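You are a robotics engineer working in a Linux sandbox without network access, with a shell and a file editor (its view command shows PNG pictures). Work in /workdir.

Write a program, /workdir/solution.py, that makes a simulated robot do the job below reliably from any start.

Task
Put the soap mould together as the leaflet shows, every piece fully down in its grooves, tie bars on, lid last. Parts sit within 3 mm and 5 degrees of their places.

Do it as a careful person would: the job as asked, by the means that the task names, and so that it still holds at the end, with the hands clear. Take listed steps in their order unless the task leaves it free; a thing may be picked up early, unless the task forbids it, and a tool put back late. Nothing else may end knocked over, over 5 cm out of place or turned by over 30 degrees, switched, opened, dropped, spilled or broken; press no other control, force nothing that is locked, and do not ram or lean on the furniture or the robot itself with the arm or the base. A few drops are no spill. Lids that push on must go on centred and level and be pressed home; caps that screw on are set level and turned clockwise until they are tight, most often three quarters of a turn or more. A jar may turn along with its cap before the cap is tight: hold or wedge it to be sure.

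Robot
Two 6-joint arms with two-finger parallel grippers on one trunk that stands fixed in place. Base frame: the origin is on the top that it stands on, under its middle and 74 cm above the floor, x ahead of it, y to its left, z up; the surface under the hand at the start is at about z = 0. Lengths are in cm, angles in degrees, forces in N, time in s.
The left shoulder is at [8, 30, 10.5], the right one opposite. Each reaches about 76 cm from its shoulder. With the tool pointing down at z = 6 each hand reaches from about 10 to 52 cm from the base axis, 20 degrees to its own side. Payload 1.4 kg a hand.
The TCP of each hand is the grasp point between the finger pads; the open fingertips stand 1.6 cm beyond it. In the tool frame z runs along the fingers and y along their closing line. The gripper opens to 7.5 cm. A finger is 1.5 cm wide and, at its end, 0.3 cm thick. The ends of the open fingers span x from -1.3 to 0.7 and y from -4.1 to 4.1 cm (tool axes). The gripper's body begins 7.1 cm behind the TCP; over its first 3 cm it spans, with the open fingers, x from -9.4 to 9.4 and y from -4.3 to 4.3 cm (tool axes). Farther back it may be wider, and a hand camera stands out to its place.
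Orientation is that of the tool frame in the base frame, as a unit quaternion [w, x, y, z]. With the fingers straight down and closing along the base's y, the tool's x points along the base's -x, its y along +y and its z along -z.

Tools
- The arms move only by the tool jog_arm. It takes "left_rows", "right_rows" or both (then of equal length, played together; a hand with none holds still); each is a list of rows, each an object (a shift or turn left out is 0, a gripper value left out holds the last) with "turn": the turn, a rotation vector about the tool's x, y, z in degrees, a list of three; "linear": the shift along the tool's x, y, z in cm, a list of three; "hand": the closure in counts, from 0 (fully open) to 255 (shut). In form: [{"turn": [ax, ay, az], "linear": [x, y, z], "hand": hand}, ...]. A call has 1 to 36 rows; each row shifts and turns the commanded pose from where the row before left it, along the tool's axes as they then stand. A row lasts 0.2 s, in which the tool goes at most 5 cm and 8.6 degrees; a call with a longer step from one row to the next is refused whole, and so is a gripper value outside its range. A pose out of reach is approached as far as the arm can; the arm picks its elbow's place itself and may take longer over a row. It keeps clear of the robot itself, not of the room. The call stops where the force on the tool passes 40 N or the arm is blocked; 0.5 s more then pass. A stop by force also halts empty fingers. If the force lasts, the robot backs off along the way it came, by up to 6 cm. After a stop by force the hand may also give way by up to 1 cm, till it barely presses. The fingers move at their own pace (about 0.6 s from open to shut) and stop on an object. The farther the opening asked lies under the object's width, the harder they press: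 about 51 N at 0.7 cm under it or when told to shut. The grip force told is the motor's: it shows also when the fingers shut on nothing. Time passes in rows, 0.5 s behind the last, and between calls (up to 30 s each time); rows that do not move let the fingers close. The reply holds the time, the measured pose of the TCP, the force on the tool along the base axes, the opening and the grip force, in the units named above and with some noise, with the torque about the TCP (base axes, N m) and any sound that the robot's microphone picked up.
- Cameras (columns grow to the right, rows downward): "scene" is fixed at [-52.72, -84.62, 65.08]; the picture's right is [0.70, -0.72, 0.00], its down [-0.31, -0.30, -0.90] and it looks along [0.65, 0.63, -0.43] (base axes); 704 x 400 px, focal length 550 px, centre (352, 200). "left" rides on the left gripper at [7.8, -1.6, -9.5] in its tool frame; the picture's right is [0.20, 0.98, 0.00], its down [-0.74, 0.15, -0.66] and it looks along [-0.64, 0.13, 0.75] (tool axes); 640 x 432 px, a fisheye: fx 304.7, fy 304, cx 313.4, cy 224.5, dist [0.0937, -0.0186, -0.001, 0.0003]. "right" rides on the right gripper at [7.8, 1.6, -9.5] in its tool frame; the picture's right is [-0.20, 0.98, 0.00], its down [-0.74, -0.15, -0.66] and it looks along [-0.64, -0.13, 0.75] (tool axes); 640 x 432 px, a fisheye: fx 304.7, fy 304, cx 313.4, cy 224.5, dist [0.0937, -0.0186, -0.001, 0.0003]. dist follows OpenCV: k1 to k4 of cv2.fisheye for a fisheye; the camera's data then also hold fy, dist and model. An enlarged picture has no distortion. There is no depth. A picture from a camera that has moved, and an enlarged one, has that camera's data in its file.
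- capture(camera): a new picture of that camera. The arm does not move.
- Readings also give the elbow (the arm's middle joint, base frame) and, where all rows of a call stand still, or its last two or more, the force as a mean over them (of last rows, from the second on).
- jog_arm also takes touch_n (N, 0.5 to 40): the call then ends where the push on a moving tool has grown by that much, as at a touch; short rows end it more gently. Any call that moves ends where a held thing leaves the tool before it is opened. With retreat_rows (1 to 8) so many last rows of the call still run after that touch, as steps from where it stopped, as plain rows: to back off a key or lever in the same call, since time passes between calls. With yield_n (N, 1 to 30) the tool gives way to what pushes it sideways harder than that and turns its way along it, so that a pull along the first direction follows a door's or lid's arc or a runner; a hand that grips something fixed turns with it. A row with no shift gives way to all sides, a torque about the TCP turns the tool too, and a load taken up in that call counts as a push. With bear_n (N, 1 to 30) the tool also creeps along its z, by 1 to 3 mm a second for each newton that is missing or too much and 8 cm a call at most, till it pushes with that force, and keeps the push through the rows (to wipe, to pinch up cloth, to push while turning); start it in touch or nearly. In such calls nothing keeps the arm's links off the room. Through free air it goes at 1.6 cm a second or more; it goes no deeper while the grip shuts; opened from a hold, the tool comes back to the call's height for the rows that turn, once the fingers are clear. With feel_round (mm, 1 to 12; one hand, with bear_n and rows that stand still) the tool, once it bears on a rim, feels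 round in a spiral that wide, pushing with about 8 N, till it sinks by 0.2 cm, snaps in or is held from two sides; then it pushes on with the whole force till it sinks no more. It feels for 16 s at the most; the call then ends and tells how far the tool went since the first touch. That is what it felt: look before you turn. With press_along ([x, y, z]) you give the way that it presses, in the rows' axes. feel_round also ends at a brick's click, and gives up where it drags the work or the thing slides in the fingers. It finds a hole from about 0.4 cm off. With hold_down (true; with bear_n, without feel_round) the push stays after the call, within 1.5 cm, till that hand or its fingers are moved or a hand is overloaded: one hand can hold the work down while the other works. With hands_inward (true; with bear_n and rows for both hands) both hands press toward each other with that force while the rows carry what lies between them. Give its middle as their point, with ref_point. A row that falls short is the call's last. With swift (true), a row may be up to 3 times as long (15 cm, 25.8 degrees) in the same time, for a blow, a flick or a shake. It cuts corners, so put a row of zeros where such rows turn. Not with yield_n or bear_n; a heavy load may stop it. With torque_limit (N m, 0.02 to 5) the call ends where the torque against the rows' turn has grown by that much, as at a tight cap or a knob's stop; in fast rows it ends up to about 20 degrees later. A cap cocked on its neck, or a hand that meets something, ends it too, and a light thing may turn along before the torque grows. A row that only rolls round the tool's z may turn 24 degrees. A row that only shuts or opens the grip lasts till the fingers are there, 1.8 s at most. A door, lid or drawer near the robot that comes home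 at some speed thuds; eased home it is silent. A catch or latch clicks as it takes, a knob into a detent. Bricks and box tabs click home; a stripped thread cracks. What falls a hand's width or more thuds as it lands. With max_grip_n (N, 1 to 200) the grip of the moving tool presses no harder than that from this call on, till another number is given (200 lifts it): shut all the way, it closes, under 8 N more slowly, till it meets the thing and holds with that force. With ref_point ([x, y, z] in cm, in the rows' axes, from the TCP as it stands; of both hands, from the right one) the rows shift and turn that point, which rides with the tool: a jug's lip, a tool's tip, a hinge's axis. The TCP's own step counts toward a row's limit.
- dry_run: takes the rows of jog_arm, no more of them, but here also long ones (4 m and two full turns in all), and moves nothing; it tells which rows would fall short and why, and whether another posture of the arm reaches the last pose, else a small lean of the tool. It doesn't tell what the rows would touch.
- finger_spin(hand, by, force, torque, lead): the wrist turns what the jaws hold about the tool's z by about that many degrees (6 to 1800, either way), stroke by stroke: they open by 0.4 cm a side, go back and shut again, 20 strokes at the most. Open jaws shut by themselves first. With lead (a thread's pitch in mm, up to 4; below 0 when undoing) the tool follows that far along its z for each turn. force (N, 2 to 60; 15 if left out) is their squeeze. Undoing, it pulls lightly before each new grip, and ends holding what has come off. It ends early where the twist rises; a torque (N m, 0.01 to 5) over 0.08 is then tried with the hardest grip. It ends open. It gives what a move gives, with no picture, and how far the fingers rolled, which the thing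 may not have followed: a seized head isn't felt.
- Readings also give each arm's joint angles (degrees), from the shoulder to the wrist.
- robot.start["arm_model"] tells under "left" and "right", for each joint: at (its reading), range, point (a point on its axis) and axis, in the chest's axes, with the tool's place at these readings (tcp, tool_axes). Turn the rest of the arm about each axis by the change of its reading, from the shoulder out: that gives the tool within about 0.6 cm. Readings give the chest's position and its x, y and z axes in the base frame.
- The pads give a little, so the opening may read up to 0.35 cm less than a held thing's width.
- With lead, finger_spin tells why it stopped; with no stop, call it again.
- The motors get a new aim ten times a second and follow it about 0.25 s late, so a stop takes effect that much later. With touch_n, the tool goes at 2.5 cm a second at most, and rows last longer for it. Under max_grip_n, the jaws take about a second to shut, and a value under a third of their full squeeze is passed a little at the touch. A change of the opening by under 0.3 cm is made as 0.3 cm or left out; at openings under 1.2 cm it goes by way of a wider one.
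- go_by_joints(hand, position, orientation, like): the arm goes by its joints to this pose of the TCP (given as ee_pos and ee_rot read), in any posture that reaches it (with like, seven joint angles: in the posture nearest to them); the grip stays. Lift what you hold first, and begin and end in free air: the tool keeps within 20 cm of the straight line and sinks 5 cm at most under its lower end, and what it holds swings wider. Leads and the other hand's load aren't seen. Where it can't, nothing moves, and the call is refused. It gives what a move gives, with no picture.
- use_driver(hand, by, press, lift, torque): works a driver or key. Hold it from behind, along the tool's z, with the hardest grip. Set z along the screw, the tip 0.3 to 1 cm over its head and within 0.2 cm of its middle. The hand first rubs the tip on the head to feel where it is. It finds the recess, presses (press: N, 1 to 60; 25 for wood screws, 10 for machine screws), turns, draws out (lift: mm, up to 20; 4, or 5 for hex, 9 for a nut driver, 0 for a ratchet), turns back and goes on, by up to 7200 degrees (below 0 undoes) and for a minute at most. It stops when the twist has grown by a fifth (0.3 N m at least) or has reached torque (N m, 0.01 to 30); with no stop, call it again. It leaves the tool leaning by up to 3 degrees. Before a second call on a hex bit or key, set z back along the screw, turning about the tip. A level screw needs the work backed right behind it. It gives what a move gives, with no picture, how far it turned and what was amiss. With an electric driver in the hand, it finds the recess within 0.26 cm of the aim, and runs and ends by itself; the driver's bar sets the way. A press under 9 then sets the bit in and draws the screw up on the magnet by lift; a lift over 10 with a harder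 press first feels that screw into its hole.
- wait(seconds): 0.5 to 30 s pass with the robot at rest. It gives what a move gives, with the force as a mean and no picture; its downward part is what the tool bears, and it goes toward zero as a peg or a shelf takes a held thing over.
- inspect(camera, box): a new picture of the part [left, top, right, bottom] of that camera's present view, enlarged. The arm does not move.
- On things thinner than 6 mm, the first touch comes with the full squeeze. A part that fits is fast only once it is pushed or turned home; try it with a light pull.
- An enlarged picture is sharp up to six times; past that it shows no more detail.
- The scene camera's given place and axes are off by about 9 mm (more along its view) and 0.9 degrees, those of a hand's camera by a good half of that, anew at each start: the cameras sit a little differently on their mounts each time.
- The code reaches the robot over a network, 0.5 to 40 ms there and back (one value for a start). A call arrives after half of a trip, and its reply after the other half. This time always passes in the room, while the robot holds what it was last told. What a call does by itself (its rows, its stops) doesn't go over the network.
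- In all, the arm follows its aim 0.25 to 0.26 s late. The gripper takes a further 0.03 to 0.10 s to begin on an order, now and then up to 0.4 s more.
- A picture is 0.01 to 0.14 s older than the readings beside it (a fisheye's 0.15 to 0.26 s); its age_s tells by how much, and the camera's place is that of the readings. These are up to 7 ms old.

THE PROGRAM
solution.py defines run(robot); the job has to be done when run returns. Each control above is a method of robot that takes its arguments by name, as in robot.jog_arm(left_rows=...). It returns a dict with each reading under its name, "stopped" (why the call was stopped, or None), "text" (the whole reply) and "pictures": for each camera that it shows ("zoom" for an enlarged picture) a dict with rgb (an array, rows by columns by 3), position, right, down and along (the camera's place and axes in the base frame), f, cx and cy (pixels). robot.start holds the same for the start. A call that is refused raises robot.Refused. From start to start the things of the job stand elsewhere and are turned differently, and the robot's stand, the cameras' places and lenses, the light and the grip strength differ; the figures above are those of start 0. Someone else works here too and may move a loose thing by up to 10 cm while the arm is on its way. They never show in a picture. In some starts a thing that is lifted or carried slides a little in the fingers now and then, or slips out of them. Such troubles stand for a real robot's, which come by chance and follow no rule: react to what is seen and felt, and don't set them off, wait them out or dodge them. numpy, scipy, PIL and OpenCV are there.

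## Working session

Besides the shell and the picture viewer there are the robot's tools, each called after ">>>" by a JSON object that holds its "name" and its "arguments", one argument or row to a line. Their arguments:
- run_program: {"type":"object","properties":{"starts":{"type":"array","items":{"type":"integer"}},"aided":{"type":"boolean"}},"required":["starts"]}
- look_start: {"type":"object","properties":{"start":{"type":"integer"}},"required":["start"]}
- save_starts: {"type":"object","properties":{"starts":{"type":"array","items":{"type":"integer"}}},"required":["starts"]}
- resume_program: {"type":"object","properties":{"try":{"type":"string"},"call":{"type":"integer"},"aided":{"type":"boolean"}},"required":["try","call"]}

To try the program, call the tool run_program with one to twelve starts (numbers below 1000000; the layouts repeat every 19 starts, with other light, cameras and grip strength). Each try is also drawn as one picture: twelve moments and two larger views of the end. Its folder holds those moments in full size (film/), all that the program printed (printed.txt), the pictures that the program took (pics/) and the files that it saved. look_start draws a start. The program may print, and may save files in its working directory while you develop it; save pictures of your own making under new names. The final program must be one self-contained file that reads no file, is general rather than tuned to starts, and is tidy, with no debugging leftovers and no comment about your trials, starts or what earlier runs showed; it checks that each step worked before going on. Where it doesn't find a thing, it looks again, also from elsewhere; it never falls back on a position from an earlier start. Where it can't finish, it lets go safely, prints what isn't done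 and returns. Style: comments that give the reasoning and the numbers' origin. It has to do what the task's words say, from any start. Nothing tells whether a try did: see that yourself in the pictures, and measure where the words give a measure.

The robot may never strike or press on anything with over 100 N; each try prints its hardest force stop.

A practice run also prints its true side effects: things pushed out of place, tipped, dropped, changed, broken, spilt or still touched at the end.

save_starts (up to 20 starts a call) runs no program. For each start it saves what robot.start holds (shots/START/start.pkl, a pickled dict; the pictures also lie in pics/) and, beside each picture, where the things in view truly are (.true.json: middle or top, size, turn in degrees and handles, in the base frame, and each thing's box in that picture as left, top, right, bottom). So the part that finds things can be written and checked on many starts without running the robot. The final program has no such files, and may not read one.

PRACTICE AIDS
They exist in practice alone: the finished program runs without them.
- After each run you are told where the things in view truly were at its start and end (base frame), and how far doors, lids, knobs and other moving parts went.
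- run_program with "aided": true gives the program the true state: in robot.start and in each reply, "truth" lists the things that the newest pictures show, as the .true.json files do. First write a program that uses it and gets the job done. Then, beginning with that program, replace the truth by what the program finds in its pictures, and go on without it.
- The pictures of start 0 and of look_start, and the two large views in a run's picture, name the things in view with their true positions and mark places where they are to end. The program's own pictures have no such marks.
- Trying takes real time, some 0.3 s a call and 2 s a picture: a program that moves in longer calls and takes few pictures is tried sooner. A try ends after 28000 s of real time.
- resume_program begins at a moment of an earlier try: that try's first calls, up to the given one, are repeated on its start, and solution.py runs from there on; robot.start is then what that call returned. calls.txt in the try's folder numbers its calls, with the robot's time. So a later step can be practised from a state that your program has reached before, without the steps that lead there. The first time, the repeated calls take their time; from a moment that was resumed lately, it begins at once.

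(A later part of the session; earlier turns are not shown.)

```bash
cd /workdir; cat src/a_geom.py src/b_shapes.py src/c_vision.py
```

```text
"""Puts the soap mould together with two arms: base, sides, end boards, dividers, tie bars, lid.

The arms are soft and their readings are degrees off, while the grooves leave half a millimetre a
side. So the hand cameras guide every step: the edges of the parts' models are fitted to each
picture, which tells where the parts are, how they sit in the fingers, and how the arms err.
Each part is lined up just over its place, lowered lightly, let go and looked at again.

Lengths are in cm and forces in N; angles are in degrees wherever they are written as numbers.
"""
import re
from functools import partial
from itertools import product

import cv2
import numpy as np
from scipy.linalg import block_diag


# ---------------------------------------------------------------- rigid motions
# A pose is a 4 x 4 matrix in cm. A twist is (shift in cm, rotation vector in radians).

DEG = np.pi / 180
UP = np.array([0.0, 0.0, 1.0])


def unit(v):
    v = np.asarray(v, float)
    return v / np.maximum(np.linalg.norm(v, axis=-1, keepdims=True), 1e-12)


def rot(vector):
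    return cv2.Rodrigues(np.asarray(vector, float).reshape(3))[0]


def rotvec(R):
    v = np.array([R[2, 1] - R[1, 2], R[0, 2] - R[2, 0], R[1, 0] - R[0, 1]]) / 2
    sine, cosine = np.linalg.norm(v), (np.trace(R) - 1) / 2
    if cosine < -0.99:
        return cv2.Rodrigues(np.ascontiguousarray(R))[0].ravel()
    return v * np.arctan2(sine, cosine) / max(sine, 1e-12)


def nearest_rotation(M):
    u, _, vt = np.linalg.svd(np.asarray(M, float))
    return u @ vt


def pose(R=np.eye(3), p=(0, 0, 0)):
    T = np.eye(4)
    T[:3, :3], T[:3, 3] = R, p
    return T


def shift(x=0.0, y=0.0, z=0.0):
    return pose(p=(x, y, z))


def turn(x=0.0, y=0.0, z=0.0):
    """A turn by a rotation vector in degrees."""
    return pose(rot(np.array([x, y, z]) * DEG))


def inv(T):
    return pose(T[:3, :3].T, -T[:3, :3].T @ T[:3, 3])


def apply(T, points):
    return np.asarray(points, float) @ T[:3, :3].T + T[:3, 3]


def from_twist(t):
    return pose(rot(t[3:]), t[:3])


def to_twist(T):
    return np.r_[T[:3, 3], rotvec(T[:3, :3])]


def carry(T):
    """Converts a twist in the axes of T into a twist in the axes that T is given in."""
    R = T[:3, :3]
    return np.block([[R, np.cross(T[:3, 3], R.T).T], [np.zeros((3, 3)), R]])


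def blend(A, B, share):
    """The pose on the straight way from A to B."""
    return pose(A[:3, :3] @ rot(share * rotvec(A[:3, :3].T @ B[:3, :3])),
                A[:3, 3] + share * (B[:3, 3] - A[:3, 3]))


def gap(A, B):
    """Distance (cm) and angle (degrees) between two poses."""
    t = to_twist(inv(A) @ B)
    return np.linalg.norm(t[:3]), np.linalg.norm(t[3:]) / DEG


def within(A, B, distance, angle):
    return all(np.less(gap(A, B), (distance, angle)))


def heading(T):
    return np.arctan2(T[1, 0], T[0, 0]) / DEG


def upright(T):
    """The level pose on the table below T, with its heading."""
    return shift(*T[:2, 3]) @ turn(z=heading(T))


def wrap(angle, period=360.0):
    return (angle + period / 2) % period - period / 2


def spread(x, y, z, about_x, about_y, about_z):
    """Standard deviations of a twist, given in cm and degrees."""
    return np.array([x, y, z, about_x * DEG, about_y * DEG, about_z * DEG])


# ---------------------------------------------------------------- the parts
# Sizes in cm, measured on enlarged pictures of the kit. Every part has its origin in the middle
# of its underside, x along its length, y through its thickness and z up.

BASE_SIZE = (37.0, 15.0, 2.6)
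SIDE_SIZE = (33.0, 1.4, 7.3)
END_SIZE = (9.6, 0.975, 6.0)
DIVIDER_SIZE = (9.6, 0.35, 5.45)
TIE_SIZE = (12.8, 2.2, 1.5)
LID_SIZE, PLUG_SIZE = (27.8, 11.3, 1.0), (25.7, 8.1, 0.4)  # the plug under the lid goes into the mould
PLAY = 0.1  # a groove is this much wider and longer than its side
GROOVE_Y, GROOVE_FLOOR = 4.95, 1.2
SLOT_DEPTH, SLOT_PITCH, END_X = 0.6, 4.414, 13.535
END_SLOT, DIVIDER_SLOT = 1.1, 0.5
PIN_X, PIN_WIDTH, PIN_TOP = 15.3, 0.8, 9.2
MOULD_TOP = BASE_SIZE[2] + END_SIZE[2]
KNOB_WIDTH, KNOB_TOP = 3.0, 4.0
BOARD_TOP, HOLDER_TOP = 1.4, 3.0  # the two blue boards, and the wooden holders on them
RACK_X, RACK_Y, STAND_Y = 4.6 * np.arange(7) - 13.6, 5.0, (4.5, 10.0)  # the holders' slots
HOLDER_PLAY = 0.15

# Colours of upward faces as the hand cameras show them; only their differences are used.
PAINT = dict(table=(128, 118, 103), beech=(142, 110, 76), pine=(170, 147, 105), white=(208, 210, 212),
             red=(165, 77, 76), blue=(73, 98, 117), walnut=(87, 65, 51), grip=(58, 58, 58))
WALL, NOOK = -0.35, -1.0  # log brightness of an upright face, and of a face inside a groove


def taper(low, high, z, paint, nooks=(), shaded=True):
    """A piece between two rectangles (x limits, y limits) at the heights z. nooks names its
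    faces inside grooves: 0 to 5 for -x, +x, -y, +y, -z, +z."""
    corners = [[[(sorted(r[0])[i], sorted(r[1])[j], h) for r, h in zip((low, high), z)]
                for j in (0, 1)] for i in (0, 1)]
    return corners, np.log(PAINT[paint]), NOOK * np.isin(range(6), nooks), shaded and paint != 'grip'


def block(x, y, z, paint, nooks=(), shaded=True):
    return taper((x, y), (x, y), z, paint, nooks, shaded)


def around(middle, width):
    return middle - width / 2, middle + width / 2


class Shape:
    """A part as a union of six-faced pieces, with points along its outer edges. Round details
    are given as rough pieces (lumps), which hide things but have no edges to fit. glare is how much
    brighter or darker than expected the light may make a face."""

    def __init__(self, pieces, lumps=(), bevel=0.03, glare=0.25):
        corners, self.paints, self.nooks, self.shaded = map(np.array, zip(*pieces, *lumps))
        self.solid, self.bevel, self.glare = len(pieces), bevel, glare
        self.tips = corners.reshape(-1, 3)
        self.bounds = np.array([self.tips.min(0), self.tips.max(0)])
        body = corners[:max(self.solid, 1)].reshape(-1, 3)  # the bounds without the lumps
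        self.body = np.array([body.min(0), body.max(0)])
        self.corners = np.stack(np.meshgrid(*self.body.T), -1).reshape(-1, 3)
        self.middle, self.size = self.body.mean(0), np.ptp(self.body, axis=0)
        faces = np.concatenate([np.moveaxis(corners, 1 + axis, 1) for axis in range(3)], 1)
        middles = faces.mean((2, 3))
        self.normals = unit(np.cross(faces[:, :, 1, 1] - faces[:, :, 0, 0], faces[:, :, 1, 0] - faces[:, :, 0, 1]))
        self.normals *= np.sign((self.normals * (middles - middles.mean(1, keepdims=True))).sum(2, keepdims=True))
        self.offsets = (self.normals * middles).sum(2)
        planes = np.rint(200 * np.dstack([self.normals, self.offsets])).astype(int).reshape(-1, 4)
        self.planes = np.unique(planes, axis=0, return_inverse=True)[1].reshape(-1, 6)

        rows = [np.zeros((0, 13))]
        for piece, normals in zip(corners[:self.solid], self.normals):
            for a, b, c in ((0, 1, 2), (1, 2, 0), (2, 0, 1)):
                for i, j in ((0, 0), (0, 1), (1, 0), (1, 1)):
                    start, end = piece.transpose(a, b, c, 3)[:, i, j]
                    along, n1, n2 = unit(end - start), normals[2 * b + i], normals[2 * c + j]
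                    p = start + np.arange(0.08, np.linalg.norm(end - start) - 0.079, 0.08)[:, None] * along
                    # A piece's edge is an edge of the part where its three other quadrants are empty.
                    p = p[np.all([self.distance(p + 0.01 * d, self.solid) > 0 for d in (n1 + n2, n1 - n2, n2 - n1)], 0)]
                    rows.append(np.c_[p, np.tile(np.r_[along, n1, n2, len(rows)], (len(p), 1))])
        rows = np.vstack(rows)
        self.points, self.along, self.face1, self.face2 = (rows[:, k:k + 3] for k in (0, 3, 6, 9))
        self.edge = rows[:, 12].astype(int)
        self.short = np.bincount(self.edge)[self.edge] < 16

    def distance(self, points, pieces=None):
        """How far points lie outside the part at least; below 0 inside."""
        return (np.tensordot(points, self.normals[:pieces], (1, 2)) - self.offsets[:pieces]).max(2).min(1)

    def tones(self, piece, face, up):
        """The log colours of faces, which are the darker the less they look up."""
        shade = self.shaded[piece] * np.interp(self.normals[piece, face] @ up, (-1, 0, 1), (NOOK, WALL, 0))
        return self.paints[piece] + np.minimum(shade, self.nooks[piece, face])[:, None]

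    def cast(self, origin, rays):
        """For rays from one point: the distance to the part, the piece and the face that they meet."""
        reach = np.full(len(rays), np.inf)
        piece, face = np.zeros(len(rays), int), np.zeros(len(rays), int)
        t = (self.bounds - origin)[:, None] / np.where(rays == 0, 1e-12, rays)
        near = np.flatnonzero(np.maximum(t.min(0).max(1), 0) <= t.max(0).min(1))
        if len(near):
            rate = np.tensordot(self.normals.swapaxes(0, 1), rays[near], (2, 1))
            t = (self.offsets - self.normals @ origin).T[:, :, None] / np.where(rate == 0, 1e-12, rate)
            enter, leave = np.where(rate < 0, t, -np.inf), np.where(rate < 0, np.inf, t).min(0)
            first = enter.max(0)
            first[(first > leave) | (first < 0)] = np.inf
            k, n = first.argmin(0), np.arange(len(near))
            reach[near], piece[near], face[near] = first[k, n], k, enter[:, k, n].argmax(0)
        return reach, piece, face


def plain(size, paint, **details):
    return Shape([block(around(0, size[0]), around(0, size[1]), (0, size[2]), paint)], **details)


def base_shape():
    length, width, height = BASE_SIZE
    rise, half = (GROOVE_FLOOR, height), (SIDE_SIZE[0] + PLAY) / 2
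    inner, outer = around(GROOVE_Y, SIDE_SIZE[1] + PLAY)
    return Shape([block(around(0, length), around(0, width), (0, GROOVE_FLOOR), 'beech', [5]),
                  block((-half, half), (-inner, inner), rise, 'beech', [2, 3]),
                  block((-half, half), (outer, width / 2), rise, 'beech', [2]),
                  block((-half, half), (-outer, -width / 2), rise, 'beech', [3]),
                  block((half, length / 2), around(0, width), rise, 'beech', [0]),
                  block((-half, -length / 2), around(0, width), rise, 'beech', [1])])


def side_shape():
    """Its slots face -y."""
    length, thick, height = SIDE_SIZE
    slots = [around(-END_X, END_SLOT),
             *[around(k * SLOT_PITCH, DIVIDER_SLOT) for k in range(-2, 3)],
             around(END_X, END_SLOT)]
    teeth = between_slots(-length / 2, length / 2, slots)
    back = SLOT_DEPTH - thick / 2
    pieces = [block(around(0, length), (back, thick / 2), (0, height), 'pine', [2])]
    pieces += [block(x, (-thick / 2, back), (0, height), 'pine', [f for f in (0, 1) if abs(x[f]) < length / 2])
               for x in teeth]
    pins = [block(around(x, PIN_WIDTH), around(0, PIN_WIDTH), (height, PIN_TOP), 'beech') for x in (-PIN_X, PIN_X)]
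    return Shape(pieces, pins)


def lid_shape():
    """The light may show its rim as bright as its top, so only its outline counts."""
    plate = PLUG_SIZE[2], PLUG_SIZE[2] + LID_SIZE[2]
    return Shape([block(around(0, PLUG_SIZE[0]), around(0, PLUG_SIZE[1]), (0, plate[0]), 'pine', [0, 1, 2, 3]),
                  block(around(0, LID_SIZE[0]), around(0, LID_SIZE[1]), plate, 'pine', shaded=False)],
                 [block(around(0, KNOB_WIDTH), around(0, KNOB_WIDTH), (plate[1], KNOB_TOP), 'walnut')], 0.24)


def between_slots(low, high, slots):
    """The stretches from low to high that these slots leave."""
    return np.r_[low, np.ravel(slots), high].reshape(-1, 2)


def rack_shape():
    """The board with the slotted block that the dividers and end boards stand in."""
    length, rise, row = around(0.1, 31.0), (BOARD_TOP, HOLDER_TOP), around(RACK_Y, END_SIZE[0] + HOLDER_PLAY)
    slots = [around(x, size[1] + HOLDER_PLAY) for x, size in zip(RACK_X, 5 * [DIVIDER_SIZE] + 2 * [END_SIZE])]
    return Shape([block(around(0, 35), around(0, 23), (0, BOARD_TOP), 'blue'),
                  block(length, (RACK_Y - 5.8, row[0]), rise, 'beech', [3]),
                  block(length, (row[1], RACK_Y + 5.8), rise, 'beech', [2]),
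                  *[block(x, row, rise, 'beech', [f for f in (0, 1) if x[f] not in length])
                    for x in between_slots(*length, slots)]], bevel=0.1)


def stand_shape():
    """The board with the two holders that the sides stand in."""
    length, slots = (2.45, 11.9), [around(y, SIDE_SIZE[1] + HOLDER_PLAY) for y in STAND_Y]
    holders = [block(around(x, 3), y, (BOARD_TOP, HOLDER_TOP), 'beech')
               for x in (-11.1, 11.1) for y in between_slots(*length, slots)]
    return Shape([block(around(0, 35), around(0, 25), (0, BOARD_TOP), 'blue'), *holders], bevel=0.1)


# Sections through a finger in the tool's axes: z, the limits in x, and the thickness.
FINGER = [(-5.0, (-5.2, 0.75), 2.34), (-1.0, (-2.5, 0.72), 0.72), (0.9, (-1.12, 0.73), 0.39), (1.6, (-0.38, 0.7), 0.28)]


def finger_shape(sign):
    """The finger on this side of y, with its pad at y = 0; the lump is its carriage."""
    pieces = [taper((a[1], (0, sign * a[2])), (b[1], (0, sign * b[2])), (a[0], b[0]), 'grip')
              for a, b in zip(FINGER, FINGER[1:])]
    return Shape(pieces, [block((-5.5, 1.0), (0, sign * 2.6), (-7.1, FINGER[0][0]), 'grip')], 0.05)


def palm_shape():
    return Shape([], [block((-9.4, 2.5), (-6.5, 6.5), (-9.0, -6.5), 'grip')])


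# ---------------------------------------------------------------- pictures and their edges

class Picture:
    """One picture with its lens. offset is where it was taken from, seen from the camera's present place."""

    def __init__(self, data):
        self.f = np.array([data['f'], data.get('fy', data['f'])])
        self.centre = np.array([data['cx'], data['cy']]) - (0.5 if 'dist' in data else 0.1)
        self.bend = np.r_[np.asarray(data['dist'])[::-1], 1.0] if data.get('model') == 'fisheye' else None
        self.rgb = np.ascontiguousarray(data['rgb'])
        self.size = np.array(self.rgb.shape[1::-1])
        self.smooth = cv2.GaussianBlur(self.rgb.astype(np.float32), (0, 0), 0.7)
        self.offset = np.eye(4)

    def project(self, p):
        """Pixels of points in the camera's frame."""
        if self.bend is None:
            return p[..., :2] / np.maximum(p[..., 2:], 1e-3) * self.f + self.centre
        radius = np.hypot(p[..., 0], p[..., 1]) + 1e-12
        angle = np.arctan2(radius, p[..., 2])
        angle = angle * np.polyval(self.bend, np.minimum(angle, 1.4) ** 2)
        return p[..., :2] * (angle / radius)[..., None] * self.f + self.centre

    def rays(self, pixels):
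        flat = (pixels - self.centre) / self.f
        if self.bend is None:
            return unit(np.concatenate([flat, np.ones_like(flat[..., :1])], -1))
        radius = angle = np.linalg.norm(flat, axis=-1, keepdims=True) + 1e-12
        for _ in range(6):
            angle = radius / np.polyval(self.bend, angle ** 2)
        return np.concatenate([flat / radius * np.sin(angle), np.cos(angle)], -1)

    def shows(self, pixels, border=4):
        inside = ((pixels > border) & (pixels < self.size - 1 - border)).all(-1)
        if self.bend is not None:  # the fisheye's corners are black beyond this radius
            inside &= np.linalg.norm(pixels - self.centre, axis=-1) < 345 - border
        return inside

    def colours(self, pixels):
        return cv2.remap(self.smooth, pixels.astype(np.float32), None, cv2.INTER_LINEAR,
                         borderMode=cv2.BORDER_REPLICATE)


# Brightness, and two hues that count more: shadows change the first and hardly the others.
CONTRAST = np.array([[1 / 3, 1 / 3, 1 / 3], [1.5, -1.5, 0], [0, 1.5, -1.5]])
PLANES = 1000  # more than any shape has; a surface's label is its thing's number times this, plus its plane


def trace(things, poses, eye, rays):
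    """What rays from the eye meet first: distance, the surface's label (0: table, -1: lump) and colour."""
    reach = np.where(rays[:, 2] < -1e-6, -eye[2] / np.minimum(rays[:, 2], -1e-6), 1e4)
    label, tone = np.zeros(len(rays), int), np.tile(np.log(PAINT['table']), (len(rays), 1))
    for k, (thing, where) in enumerate(zip(things, poses)):
        shape, R = thing.shape, where[:3, :3]
        t, piece, face = shape.cast((eye - where[:3, 3]) @ R, rays @ R)
        hit = t < reach
        piece, face = piece[hit], face[hit]
        reach[hit], tone[hit] = t[hit], shape.tones(piece, face, R[2])
        label[hit] = np.where(piece < shape.solid, (k + 1) * PLANES + shape.planes[piece, face], -1)
    return reach, label, tone


class Edges:
    """Points on the edges that a picture should show, with the evidence for an edge at each pixel
    along their normals. Things that are not traced only hide others."""

    def __init__(self, picture, camera, poses, things, traced, reach, spacing):
        self.picture, self.reach = picture, reach
        rows = np.vstack([np.zeros((0, 8))] + [self.outline(thing.shape, k, inv(camera) @ poses[k], spacing)
                                               for k, thing in enumerate(things) if thing in traced])
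        self.owner, self.edge, self.local = rows[:, 0].astype(int), rows[:, 1].astype(int), rows[:, 2:5]
        self.lengthwise = np.abs(rows[:, 5]) > 0.7
        seen, turned = self.in_camera(camera, poses)
        self.pixel = picture.project(seen)
        tangent = unit(picture.project(seen + 0.01 * np.einsum('nij,nj->ni', turned, rows[:, 5:])) - self.pixel)
        self.normal = tangent[:, ::-1] * [1, -1]

        # Keep edges that nothing hides and that have a plain surface on either hand:
        # a neighbour within 2.5 pixels would pull the measurement aside.
        probes = self.pixel + np.array([-2.5, -0.4, 0.4, 2.5])[:, None, None] * self.normal
        rays = np.vstack([picture.rays(probes).reshape(-1, 3), unit(seen)]) @ camera[:3, :3].T
        far, label, tone = (a.reshape(5, len(seen), *a.shape[1:]) for a in trace(things, poses, camera[:3, 3], rays))
        rounding = 2 * np.array([t.shape.bevel for t in things])[self.owner] + 0.12
        self.glare = np.array([t.shape.glare for t in things])[self.owner]
        self.step = (tone[3] - tone[0]) @ CONTRAST.T
        keep = far[4] > np.linalg.norm(seen, axis=1) - rounding
        keep &= (label[:4] >= 0).all(0) & (label[0] != label[3])
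        # A fallen end board lies on its own kind of wood, and shows only by the light that it catches.
        fallen = np.array([t.parent is None for t in things])[self.owner] & (self.glare > 0.5)
        keep &= fallen | (np.linalg.norm(self.step, axis=1) > 0.15)
        keep &= ((label[1:3] == label[0]) | (label[1:3] == label[3])).all(0)
        for name in ('owner', 'edge', 'local', 'lengthwise', 'pixel', 'normal', 'glare', 'step'):
            setattr(self, name, getattr(self, name)[keep])
        self.measure()

    def outline(self, shape, index, in_camera, spacing):
        """Edge points of one thing, evenly spaced in the picture."""
        sight = inv(in_camera)[:3, 3] - shape.points
        front1, front2 = (sight * shape.face1).sum(1) > 0, (sight * shape.face2).sum(1) > 0
        k = np.flatnonzero(front1 | front2)
        seen = apply(in_camera, shape.points[k])
        pixel = self.picture.project(seen)
        inside = self.picture.shows(pixel) & (seen[:, 2] > 1)
        k, pixel = k[inside], pixel[inside]
        # Short edges get their points closer together, as they alone tell where a thin part ends.
        steps = np.linalg.norm(np.diff(pixel, axis=0, prepend=pixel[:1]), axis=1)
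        steps = np.minimum(steps * np.where(shape.short[k], 3, 1), spacing)
        k = k[np.diff(np.cumsum(steps) // spacing, prepend=0) > 0]
        # Edges are rounded: an outline lies where the line of sight grazes the rounding.
        corner = shape.face1[k] + shape.face2[k]
        graze = unit(np.cross(sight[k], shape.along[k]))
        graze *= np.sign((graze * corner).sum(1, keepdims=True))
        out = np.where((front1 & front2)[k, None], unit(corner), graze)
        return np.c_[np.full(len(k), index), shape.edge[k], shape.points[k] + shape.bevel * (out - corner), shape.along[k]]

    def measure(self):
        """Scores each place along the normals by how well the colours change the expected way."""
        count, reach = len(self.pixel), self.reach
        self.score, self.peaks = np.zeros((count, 2 * reach + 1)), np.full((count, 2 * reach + 1), np.inf)
        if not count:
            return
        across = np.arange(-reach - 2, reach + 3)[:, None] * self.normal[:, None]
        tangent = (self.normal[:, ::-1] * [1, -1])[:, None]
        strip = np.mean([self.picture.colours(self.pixel[:, None] + across + s * tangent) for s in (-1.5, 0, 1.5)], 0)
        level = cv2.blur(strip, (5, 1)) + 8.0
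        slope = strip[:, 2:] - strip[:, :-2]
        change = (slope / level[:, 1:-1]) @ CONTRAST.T
        size = np.linalg.norm(change, axis=2) + 1e-9
        expected = unit(self.step + np.array([-1, 1])[:, None, None] * self.glare[:, None] * (1, 0, 0))
        agreement = (change * expected[:, :, None]).sum(3).max(0) / size
        strength = size * np.clip(agreement + 0.3, 0, 1)
        self.score = (strength ** 2 / (strength ** 2 + 0.12 ** 2))[:, 1:-1]
        # The edge's place is where the plain (not the relative) change peaks: that has no bias to the dark.
        plain_size = np.linalg.norm((slope / level.mean(1, keepdims=True)) @ CONTRAST.T, axis=2)
        before, here, after = plain_size[:, :-2], plain_size[:, 1:-1], plain_size[:, 2:]
        peak = (here > before) & (here >= after) & (self.score > 0.15)
        fraction = 0.5 * (after - before) / np.maximum(2 * here - before - after, 1e-9)
        # Blur spreads light into the dark: an edge shows 0.22 pixels aside for each factor e of contrast.
        light = np.log(strip.mean(2) + 5.0)
        bleed = 0.22 * (light[:, :-4] - light[:, 4:])
        self.peaks = np.where(peak, np.arange(-reach, reach + 1) + fraction - bleed, np.inf)

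    def in_camera(self, camera, poses):
        """The points in the camera's frame, and the rotations of their things into it."""
        T = (inv(camera) @ np.array(poses))[self.owner]
        return np.einsum('nij,nj->ni', T[:, :3, :3], self.local) + T[:, :3, 3], T[:, :3, :3]

    def offsets(self, camera, poses):
        """How far the points have moved along their normals, and the slope of that by the twists
        of the camera and of each thing."""
        seen, turned = self.in_camera(camera, poses)
        pixel = self.picture.project(seen)
        slope = np.stack([((self.picture.project(seen + 1e-4 * e) - pixel) * self.normal).sum(1)
                          for e in np.eye(3)], 1) / 1e-4
        by_twist = np.zeros((len(seen), len(poses) + 1, 6))
        by_twist[:, 0] = -np.c_[slope, np.cross(seen, slope)] @ carry(inv(self.picture.offset))
        own = np.einsum('ni,nij->nj', slope, turned)
        by_twist[np.arange(len(seen)), self.owner + 1] = np.c_[own, np.cross(self.local, own)]
        return ((pixel - self.pixel) * self.normal).sum(1), by_twist.reshape(len(seen), 6 * len(poses) + 6)

    def match(self, moved, width):
        """Distance to the likeliest edge near each point, and that match's weight."""
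        miss = self.peaks - moved[:, None]
        weight = self.score * np.maximum(0, 1 - (miss / width) ** 2) ** 2
        best, n = weight.argmax(1), np.arange(len(moved))
        return np.where(weight[n, best] > 0, miss[n, best], 0), weight[n, best]
```

```bash
cd /workdir; cat src/d_world.py; cat src/f_find.py
```

```text
# ---------------------------------------------------------------- what is known of the scene
# The arms truly lie degrees away from their readings, while the grooves leave half a millimetre.
# So one Kalman filter holds the errors of the arms and cameras together with the poses of all
# things, and every picture improves all of them.

class World:
    def __init__(self):
        self.state, self.cover, self.things = np.zeros(0), np.zeros((0, 0)), []

    def reserve(self, doubt):
        """Adds unknown numbers with these standard deviations, and tells where they stand."""
        self.state = np.r_[self.state, np.zeros(len(doubt))]
        self.cover = block_diag(self.cover, np.diag(np.square(doubt)))
        return slice(len(self.state) - len(doubt), len(self.state))

    def loosen(self, at, doubt, keep=1.0):
        """Keeps this share of what is known of some numbers, and adds new doubt."""
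        self.state[at] *= keep
        self.cover[at] *= keep
        self.cover[:, at] *= keep
        self.cover[at, at] += np.diag(np.square(doubt))

    def known(self):
        return [thing for thing in self.things if thing.known]

    def distances(self, points, apart=()):
        """How far each of these points is from the things, but for the hands and those named."""
        return np.min([np.full(len(points), np.inf)] + [
            thing.shape.distance(apply(inv(thing.pose), points)) for thing in self.known()
            if thing.paint != 'grip' and thing not in apart], axis=0)

    def room(self, points, apart=()):
        return self.distances(points, apart).min()


class Thing:
    """A shape that lies on the table (parent None) or rides on a hand or on another thing."""

    def __init__(self, world, name, shape=None, paint=None):
        self.world, self.name, self.shape, self.paint = world, name, shape, paint
        self.at, self.parent, self.rest = world.reserve(np.zeros(6)), None, None
        if shape is not None:
            world.things.append(self)

    def put(self, parent, local, doubt):
        """Starts afresh from this pose on the parent; doubt is in the thing's own axes."""
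        self.parent, self.rest = parent, local
        self.world.loosen(self.at, doubt, keep=0)

    def loosen(self, doubt, pivot=(0, 0, 0)):
        """Adds doubt, with the turns about this point of the thing."""
        ways = carry(shift(*pivot)) * doubt
        self.world.cover[self.at, self.at] += ways @ ways.T

    def forget(self):
        self.put(None, None, np.zeros(6))

    def mark(self):
        """A shapeless thing that stays where this one is now, and shares its errors."""
        mark = Thing(self.world, 'mark')
        mark.put(None, self.pose, np.zeros(6))
        link = np.eye(len(self.world.state))
        link[mark.at] = self.slope()
        self.world.cover = link @ self.world.cover @ link.T
        return mark

    @property
    def known(self):
        return self.rest is not None and (not isinstance(self.parent, Thing) or self.parent.known)

    def family(self):
        """This thing and those that ride on it."""
        return [thing for thing in self.world.things if thing is self or thing.parent is self]

    @property
    def local(self):
        return self.rest @ from_twist(self.world.state[self.at])

    @property
    def pose(self):
        return self.local if self.parent is None else self.parent.pose @ self.local

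    def slope(self):
        """How the pose's twist depends on the filter's numbers."""
        slope = np.zeros((6, len(self.world.state)))
        if self.parent is not None:
            slope = carry(inv(self.local)) @ self.parent.slope()
        slope[:, self.at] += np.eye(6)
        return slope


def stood(camera, picture, things):
    """The poses of a camera and of things when a picture was taken. What rides on its hand went with it."""
    then = camera.pose @ picture.offset
    return then, [then @ inv(camera.local) @ thing.local if thing.parent is camera.parent else thing.pose
                  for thing in things]


class Fit:
    """Changes the world's numbers till the edges of the traced things lie on those in one camera's
    pictures. It has to end with accept or with undo."""

    def __init__(self, world, camera, pictures, traced):
        self.world, self.camera, self.pictures, self.traced = world, camera, pictures, traced
        self.things, self.before = world.known(), world.state.copy()
        # The free directions, scaled so that each has a doubt of one.
        slope = np.vstack([camera.slope()] + [t.slope() * (t in traced) for t in self.things])
        sizes, axes = np.linalg.eigh(slope @ world.cover @ slope.T)
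        sizes, axes = np.sqrt(sizes[sizes > 1e-10]), axes[:, sizes > 1e-10]
        self.to_twists, self.to_state = axes * sizes, world.cover @ slope.T @ axes / sizes
        self.step, self.width = np.zeros(len(sizes)), 0.0  # width: over how many pixels it was searched

    def move(self, step):
        self.step = self.step + step
        self.world.state = self.before + self.to_state @ self.step

    def poses(self, picture):
        return stood(self.camera, picture, self.things)

    def search(self, scale=1.0, pixels=40.0, tries=1500):
        """A wide search: poses are drawn from the doubts (scaled, and limited to so many pixels each),
        and again round the best, while the evidence is blurred less and less."""
        reach = 60
        edges = [Edges(p, *self.poses(p), self.things, self.traced, reach, 12.0) for p in self.pictures]
        evidence = np.vstack([e.score for e in edges])
        if len(evidence) < 10:
            return self
        slope = np.vstack([e.offsets(*self.poses(e.picture))[1] for e in edges]) @ self.to_twists
        _, sizes, axes = np.linalg.svd(slope / np.sqrt(len(slope)), full_matrices=False)
        scale = np.minimum(scale, pixels / np.maximum(sizes[:9], 1e-9))
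        self.width = np.linalg.norm(scale * sizes[:9])
        if self.width < 1.5:  # the refining reaches that far by itself
            return self
        axes = axes[:9]
        slope, start = slope @ axes.T, axes @ self.step
        random, rows = np.random.default_rng(0), np.arange(len(slope))[:, None]
        mean, cover = np.zeros(len(axes)), np.diag(scale ** 2)
        for blur in np.geomspace(np.clip(self.width / 2.5, 1.5, 10), 1.0, 8):
            offsets = np.arange(-int(2.5 * blur), int(2.5 * blur) + 1)
            padded = np.pad(evidence, ((0, 0), (len(offsets) // 2 + 1,) * 2))
            score = np.max([padded[:, i:i + 2 * reach + 3] * np.exp(-0.5 * (o / blur) ** 2)
                            for i, o in enumerate(offsets)], 0)
            steps = mean + random.standard_normal((tries, len(mean))) @ np.linalg.cholesky(cover).T
            at = np.clip(np.rint(slope @ steps.T) + reach + 1, 0, 2 * reach + 2).astype(int)
            total = 60 * score[rows, at].mean(0) - 0.1 * np.square((steps + start) / scale).sum(1)
            best = steps[np.argsort(-total)[:tries // 20]]
            mean, cover = best.mean(0), 0.8 * np.cov(best.T) + 0.2 * cover
        self.move(mean @ axes)
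        return self

    def refine(self, widths=(6.0, 3.0, 1.8)):
        """Gauss-Newton steps towards the nearest edges; far ones lose their say as the width shrinks."""
        zooms = [np.sqrt(p.f[0] / self.pictures[0].f[0]) for p in self.pictures]
        for width in widths:
            self.edges = [Edges(p, *self.poses(p), self.things, self.traced, int(width * z + 3), 6.0 * z)
                          for p, z in zip(self.pictures, zooms)]
            for _ in range(4):
                self.information, pull, self.found = np.eye(len(self.step)), -self.step, []
                for edges, zoom in zip(self.edges, zooms):
                    moved, slope = edges.offsets(*self.poses(edges.picture))
                    slope = slope @ self.to_twists
                    miss, weight = edges.match(moved, width * zoom)
                    self.found.append((miss, weight))
                    # Points on one edge share its error, so a long edge counts less than its length.
                    _, group, sizes = np.unique(edges.owner * PLANES + edges.edge, return_inverse=True,
                                                return_counts=True)
                    weight = weight / (1 + sizes[group] / 8) / (0.2 * width * zoom) ** 2
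                    self.information += slope.T @ (weight[:, None] * slope)
                    pull = pull + slope.T @ (weight * miss)
                self.move(np.linalg.solve(self.information, pull))
        return self

    def explore(self):
        """Searches and refines. A search sees edges only across their first places, so a wide one (over
        8 pixels) is begun again, by turns from chance places and from the best so far. One that
        leaves much unexplained is begun again with more doubt."""
        def result():
            share, count = self.support()
            return count * (share - 0.5) - 0.3 * self.step @ self.step, self.step

        def best():
            return max(results, key=lambda result: result[0])[1]
        self.search().refine()
        if self.width > 8:
            results, random = [result()], np.random.default_rng(0)
            for k in range(6):
                self.move((best() if k % 2 else random.standard_normal(len(self.step))) - self.step)
                self.search().refine()
                results.append(result())
            self.move(best() - self.step)
            self.refine((3.0, 1.8))
        elif self.support()[0] < 0.6 and self.traced:
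            share, step = self.support()[0], self.step
            self.move(-step)
            if self.search(2.5).refine().support()[0] < share:
                self.move(step - self.step)
                self.refine((3.0, 1.8))
        return self

    def hits(self, things):
        """For these things' expected edge points: whether each was found, and whether its edge runs lengthwise."""
        wanted = [k for k, thing in enumerate(self.things) if not things or thing in things]
        return np.hstack([np.array([weight > 0.12, edges.lengthwise])[:, np.isin(edges.owner, wanted)]
                          for edges, (_, weight) in zip(self.edges, self.found)])

    def support(self, *things):
        """The share of these things' expected edge points that was found, and how many were expected."""
        found = self.hits(things)[0]
        return found.sum() / max(len(found), 1), len(found)

    def belief(self, thing):
        """A thing's support, of which chance gives about 0.1; with few points it tends to 0.5. A loose
        thing that was moved along itself keeps its lengthwise edges, so its others are judged apart."""
        found, lengthwise = self.hits([thing])
        groups = (lengthwise, ~lengthwise) if thing.parent is None else (lengthwise | True,)
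        return min((found[group].sum() + 2) / (group.sum() + 4) for group in groups)

    def confirms(self, thing):
        """Whether the pictures show enough of a thing where it is thought to be."""
        return self.support(thing)[1] >= 15 and self.belief(thing) >= 0.38

    def accept(self):
        gain = np.eye(len(self.step)) - np.linalg.inv(self.information)
        cover = self.world.cover - self.to_state @ gain @ self.to_state.T
        self.world.cover = (cover + cover.T) / 2

    def undo(self):
        self.world.state = self.before.copy()


# ---------------------------------------------------------------- finding things
# A thing is first sought by its colour and outline in a plan of the table. The edge fit then
# has to confirm the find, which also rules out the drawings on the leaflet.

CELL = 0.5
PLAN = np.dstack(np.meshgrid(np.arange(2, 68, CELL), np.arange(-64, 66, CELL)))


def ramp(value, low, high):
    return np.clip((value - low) / (high - low), 0, 1)


def evidence(tones, paint):
    """From -1 to 1: how much log colours, taken relative to the grey fingers, speak for a paint.
    Each ramp lies about half way between that paint and its nearest rival in PAINT."""
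    red, green, blue = np.moveaxis(tones, -1, 0)
    is_red = ramp(red - 2 * green + blue, 0.22, 0.42)
    is_wood = ramp(red - blue, 0.29, 0.39) * (1 - is_red)
    is_white = ramp(green, 0.4, 0.6) * (1 - ramp(np.abs(red - blue), 0.08, 0.14))
    if paint == 'blue':  # what lies on a board doesn't speak against it
        return 2 * ramp(blue - red, 0.12, 0.28) - 1 + np.maximum(is_red + is_wood, is_white)
    return 2 * {'red': is_red, 'white': is_white}.get(paint, is_wood) - 1


class Plan:
    """A picture's evidence for a paint, leaving out what known things explain or hide."""

    def __init__(self, hand, picture, paint):
        things = hand.world.known()
        camera, poses = stood(hand.camera, picture, things)
        self.picture, self.camera, self.stride = picture, camera, 3
        pixels = np.dstack(np.meshgrid(*[np.arange(0.0, n, self.stride) for n in picture.size]))
        rays = picture.rays(pixels.reshape(-1, 2)) @ camera[:3, :3].T
        reach, label, expected = trace(things, poses, camera[:3, 3], rays)
        met = camera[:3, 3] + reach[:, None] * rays
        tones = np.log(picture.colours(pixels).reshape(-1, 3) + 2)
        grey = np.log(PAINT['grip'])
        fingers = (label > 0) & (expected == grey).all(1)  # they tell the camera's colour cast
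        values = evidence(tones - np.median(tones[fingers], 0), paint) * (evidence(expected - grey, paint) < 0.5)
        self.values = values.reshape(pixels.shape[:2]).astype(np.float32)
        self.cover = cv2.dilate(met[:, 2].reshape(pixels.shape[:2]).astype(np.float32), np.ones((3, 3)))

    def level(self, height):
        """The evidence on a level plane; 0 where the picture tells nothing."""
        seen = apply(inv(self.camera), np.dstack([PLAN, np.full(PLAN.shape[:2], height)]))
        pixels = self.picture.project(seen)
        values, cover = (cv2.remap(a, (pixels / self.stride).astype(np.float32), None, cv2.INTER_LINEAR)
                         for a in (self.values, self.cover))
        return values * (self.picture.shows(pixels) & (cover < height + 2) & (np.linalg.norm(seen, axis=2) < 60))


def rectangles(level, size, count=5):
    """The best places in a level plane's evidence for a rectangle that is painted inside and not round about."""
    rim = np.clip(min(size) / 4, 1.0, 2.5)
    half = int(np.hypot(*(size / 2 + rim)) / CELL) + 1
    cells = CELL * np.dstack(np.meshgrid(*[np.arange(-half, half + 1)] * 2))
    angles, scores = np.arange(-90.0, 90.0, 4.0), []
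    for angle in angles:
        outside = (np.abs(cells @ turn(z=angle)[:2, :2]) - size / 2).max(2)
        inner = ramp(-outside, -CELL / 2, CELL / 2)
        ring = ramp(-outside, -rim - CELL / 2, -rim + CELL / 2) - inner
        kernel = inner / inner.sum() - 0.5 * ring / ring.sum()
        scores.append(cv2.filter2D(level, -1, kernel, borderType=cv2.BORDER_CONSTANT))
    scores, places = np.array(scores), []
    while len(places) < count and scores.max() > 0.15:
        k, row, column = np.unravel_index(scores.argmax(), scores.shape)
        places.append(shift(*PLAN[row, column]) @ turn(z=angles[k]))
        near = np.linalg.norm(PLAN - PLAN[row, column], axis=2) < rim + 1
        scores[(np.abs(wrap(angles - angles[k], 180)) < 20)[:, None, None] & near] = -1
    return places


def unrest(thing):
    """How far a thing is from lying at rest (cm): inside something else, or with its middle beside all that it touches."""
    world, family = thing.world, thing.family()
    points = apply(thing.pose, np.vstack([thing.shape.points[::3], thing.shape.tips]))
    middle = apply(thing.pose, thing.shape.middle)
    gaps = np.minimum(points[:, 2], world.distances(points, family))
    if gaps.min() > 0.4:
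        return np.inf
    hull = cv2.convexHull(points[gaps <= 0.4, :2].astype(np.float32))
    return max(-2 * cv2.pointPolygonTest(hull, tuple(middle[:2]), True), -gaps.min())


def toppled(thing, foot, count=32):
    """The lowest poses in which a thin part may come to rest when it falls over near this level pose.
    Its cross section is let down on the skyline of the other things, at each lean and place."""
    (length, thick, height), step, sky = thing.shape.size, 0.1, 1e4
    others = [other for other in thing.world.known() if other.paint != 'grip' and other is not thing]
    grid = np.array(list(product(np.arange(-15, 15, step), np.linspace(-0.45, 0.45, 19) * length, [0])))[:, [1, 0, 2]]
    eye = foot[:3, 3] + sky * UP
    rays = unit(apply(foot, grid) - eye)
    skyline = (sky + rays[:, 2] * trace(others, [other.pose for other in others], eye, rays)[0]).reshape(-1, 19).max(1)
    walls = cv2.dilate(skyline, np.ones((7, 1))).ravel()  # a wall within 3 mm may hold it up
    outline = np.array(list(product([0], (-thick / 2, 0, thick / 2), np.linspace(0, height, 60))))
    rests = []
    for lean, y in product(range(-90, 91, 3), np.arange(-6, 6, 0.2)):
        place = shift(y=y) @ turn(x=lean)
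        points, middle = apply(place, outline), apply(place, thing.shape.middle)
        cells = np.rint((points[:, 1] + 15) / step).astype(int)
        z = (skyline[cells] - points[:, 2]).max()
        touching = points[walls[cells] > z + points[:, 2] - 0.15, 1]
        if touching.min() < middle[1] < touching.max() and np.ptp(touching) > 0.3 * thick:
            rests.append((z + middle[2], foot @ shift(z=z) @ place))
    poses = []
    for _, place in sorted(rests, key=lambda rest: rest[0]):
        if len(poses) < count and not any(within(place, other, 1.0, 10) for other in poses):
            poses.append(place)
    return poses


def discover(hand, pictures, thing, lies, rests, guesses=()):
    """Seeks a thing in some pictures together: near some guessed poses, and by its colour in each of the
    ways that it may lie (turns of its own axes) and rest (a height, and how much that is in doubt, as it
    is for a thing that slants over an edge)."""
    world = hand.world
    thing.forget()

    def attempt(guess, doubt):
        thing.put(None, guess, np.abs(carry(pose((inv(guess) @ upright(guess))[:3, :3]))) @ doubt)
        return Fit(world, hand.camera, pictures, thing.family()).search(pixels=10).refine()

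    def explained():
        fit = Fit(world, hand.camera, pictures, [t for t in world.known() if t.parent is not hand]).refine((1.8,))
        fit.undo()
        share, count = fit.support()
        return count * (share - 0.55)

    def merit(fit):
        """What the thing adds to the edges that are explained: edges taken from its neighbours don't count.
        An end of it has to show. And as one picture hardly tells a higher thing from a nearer one,
        it has to rest on something, and not within it."""
        (found, lengthwise), gain = fit.hits(thing.family()), 0
        free = world.room([apply(thing.pose, thing.shape.middle)], thing.family()) > -0.1
        if free and found.sum() > 0.65 * len(found) and found[~lengthwise].sum() >= max(4, 0.35 * (~lengthwise).sum()):
            gain = (0.5 + 0.5 * ramp(unrest(thing), 1.0, 0.25)) * (explained() - without - 0.1 * fit.step @ fit.step)
        fit.undo()
        return gain

    # Each start is a pose, its doubt, and a weight: a slanting pose has more freedom to fit, so it has to fit better.
    starts = [(guess, scale * spread(0.7, 0.4, 0.15, 4, 1, 3), 1) for guess in guesses for scale in (0.2, 1)]
    plans, without = [Plan(hand, picture, thing.paint) for picture in pictures], explained()
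    for lie, (height, play) in product(lies, rests):
        low, high = np.sort(apply(lie, thing.shape.body), 0)
        lying, doubt = shift(*-(low + high)[:2] / 2, height - low[2]) @ lie, spread(1.0, 1.0, play, 5 * play, 5 * play, 3)
        level = np.mean([plan.level(height + 0.75 * (high - low)[2]) for plan in plans], 0)
        starts += [(place @ lying, doubt, 1 - play / 2.5 / len(pictures)) for place in rectangles(level, (high - low)[:2])]
    merits = [weight * merit(attempt(guess, doubt)) for guess, doubt, weight in starts]
    thing.forget()
    if max(merits, default=0) > 0.5 * thing.shape.size.sum():
        attempt(*starts[np.argmax(merits)][:2]).accept()
    return thing.known
```

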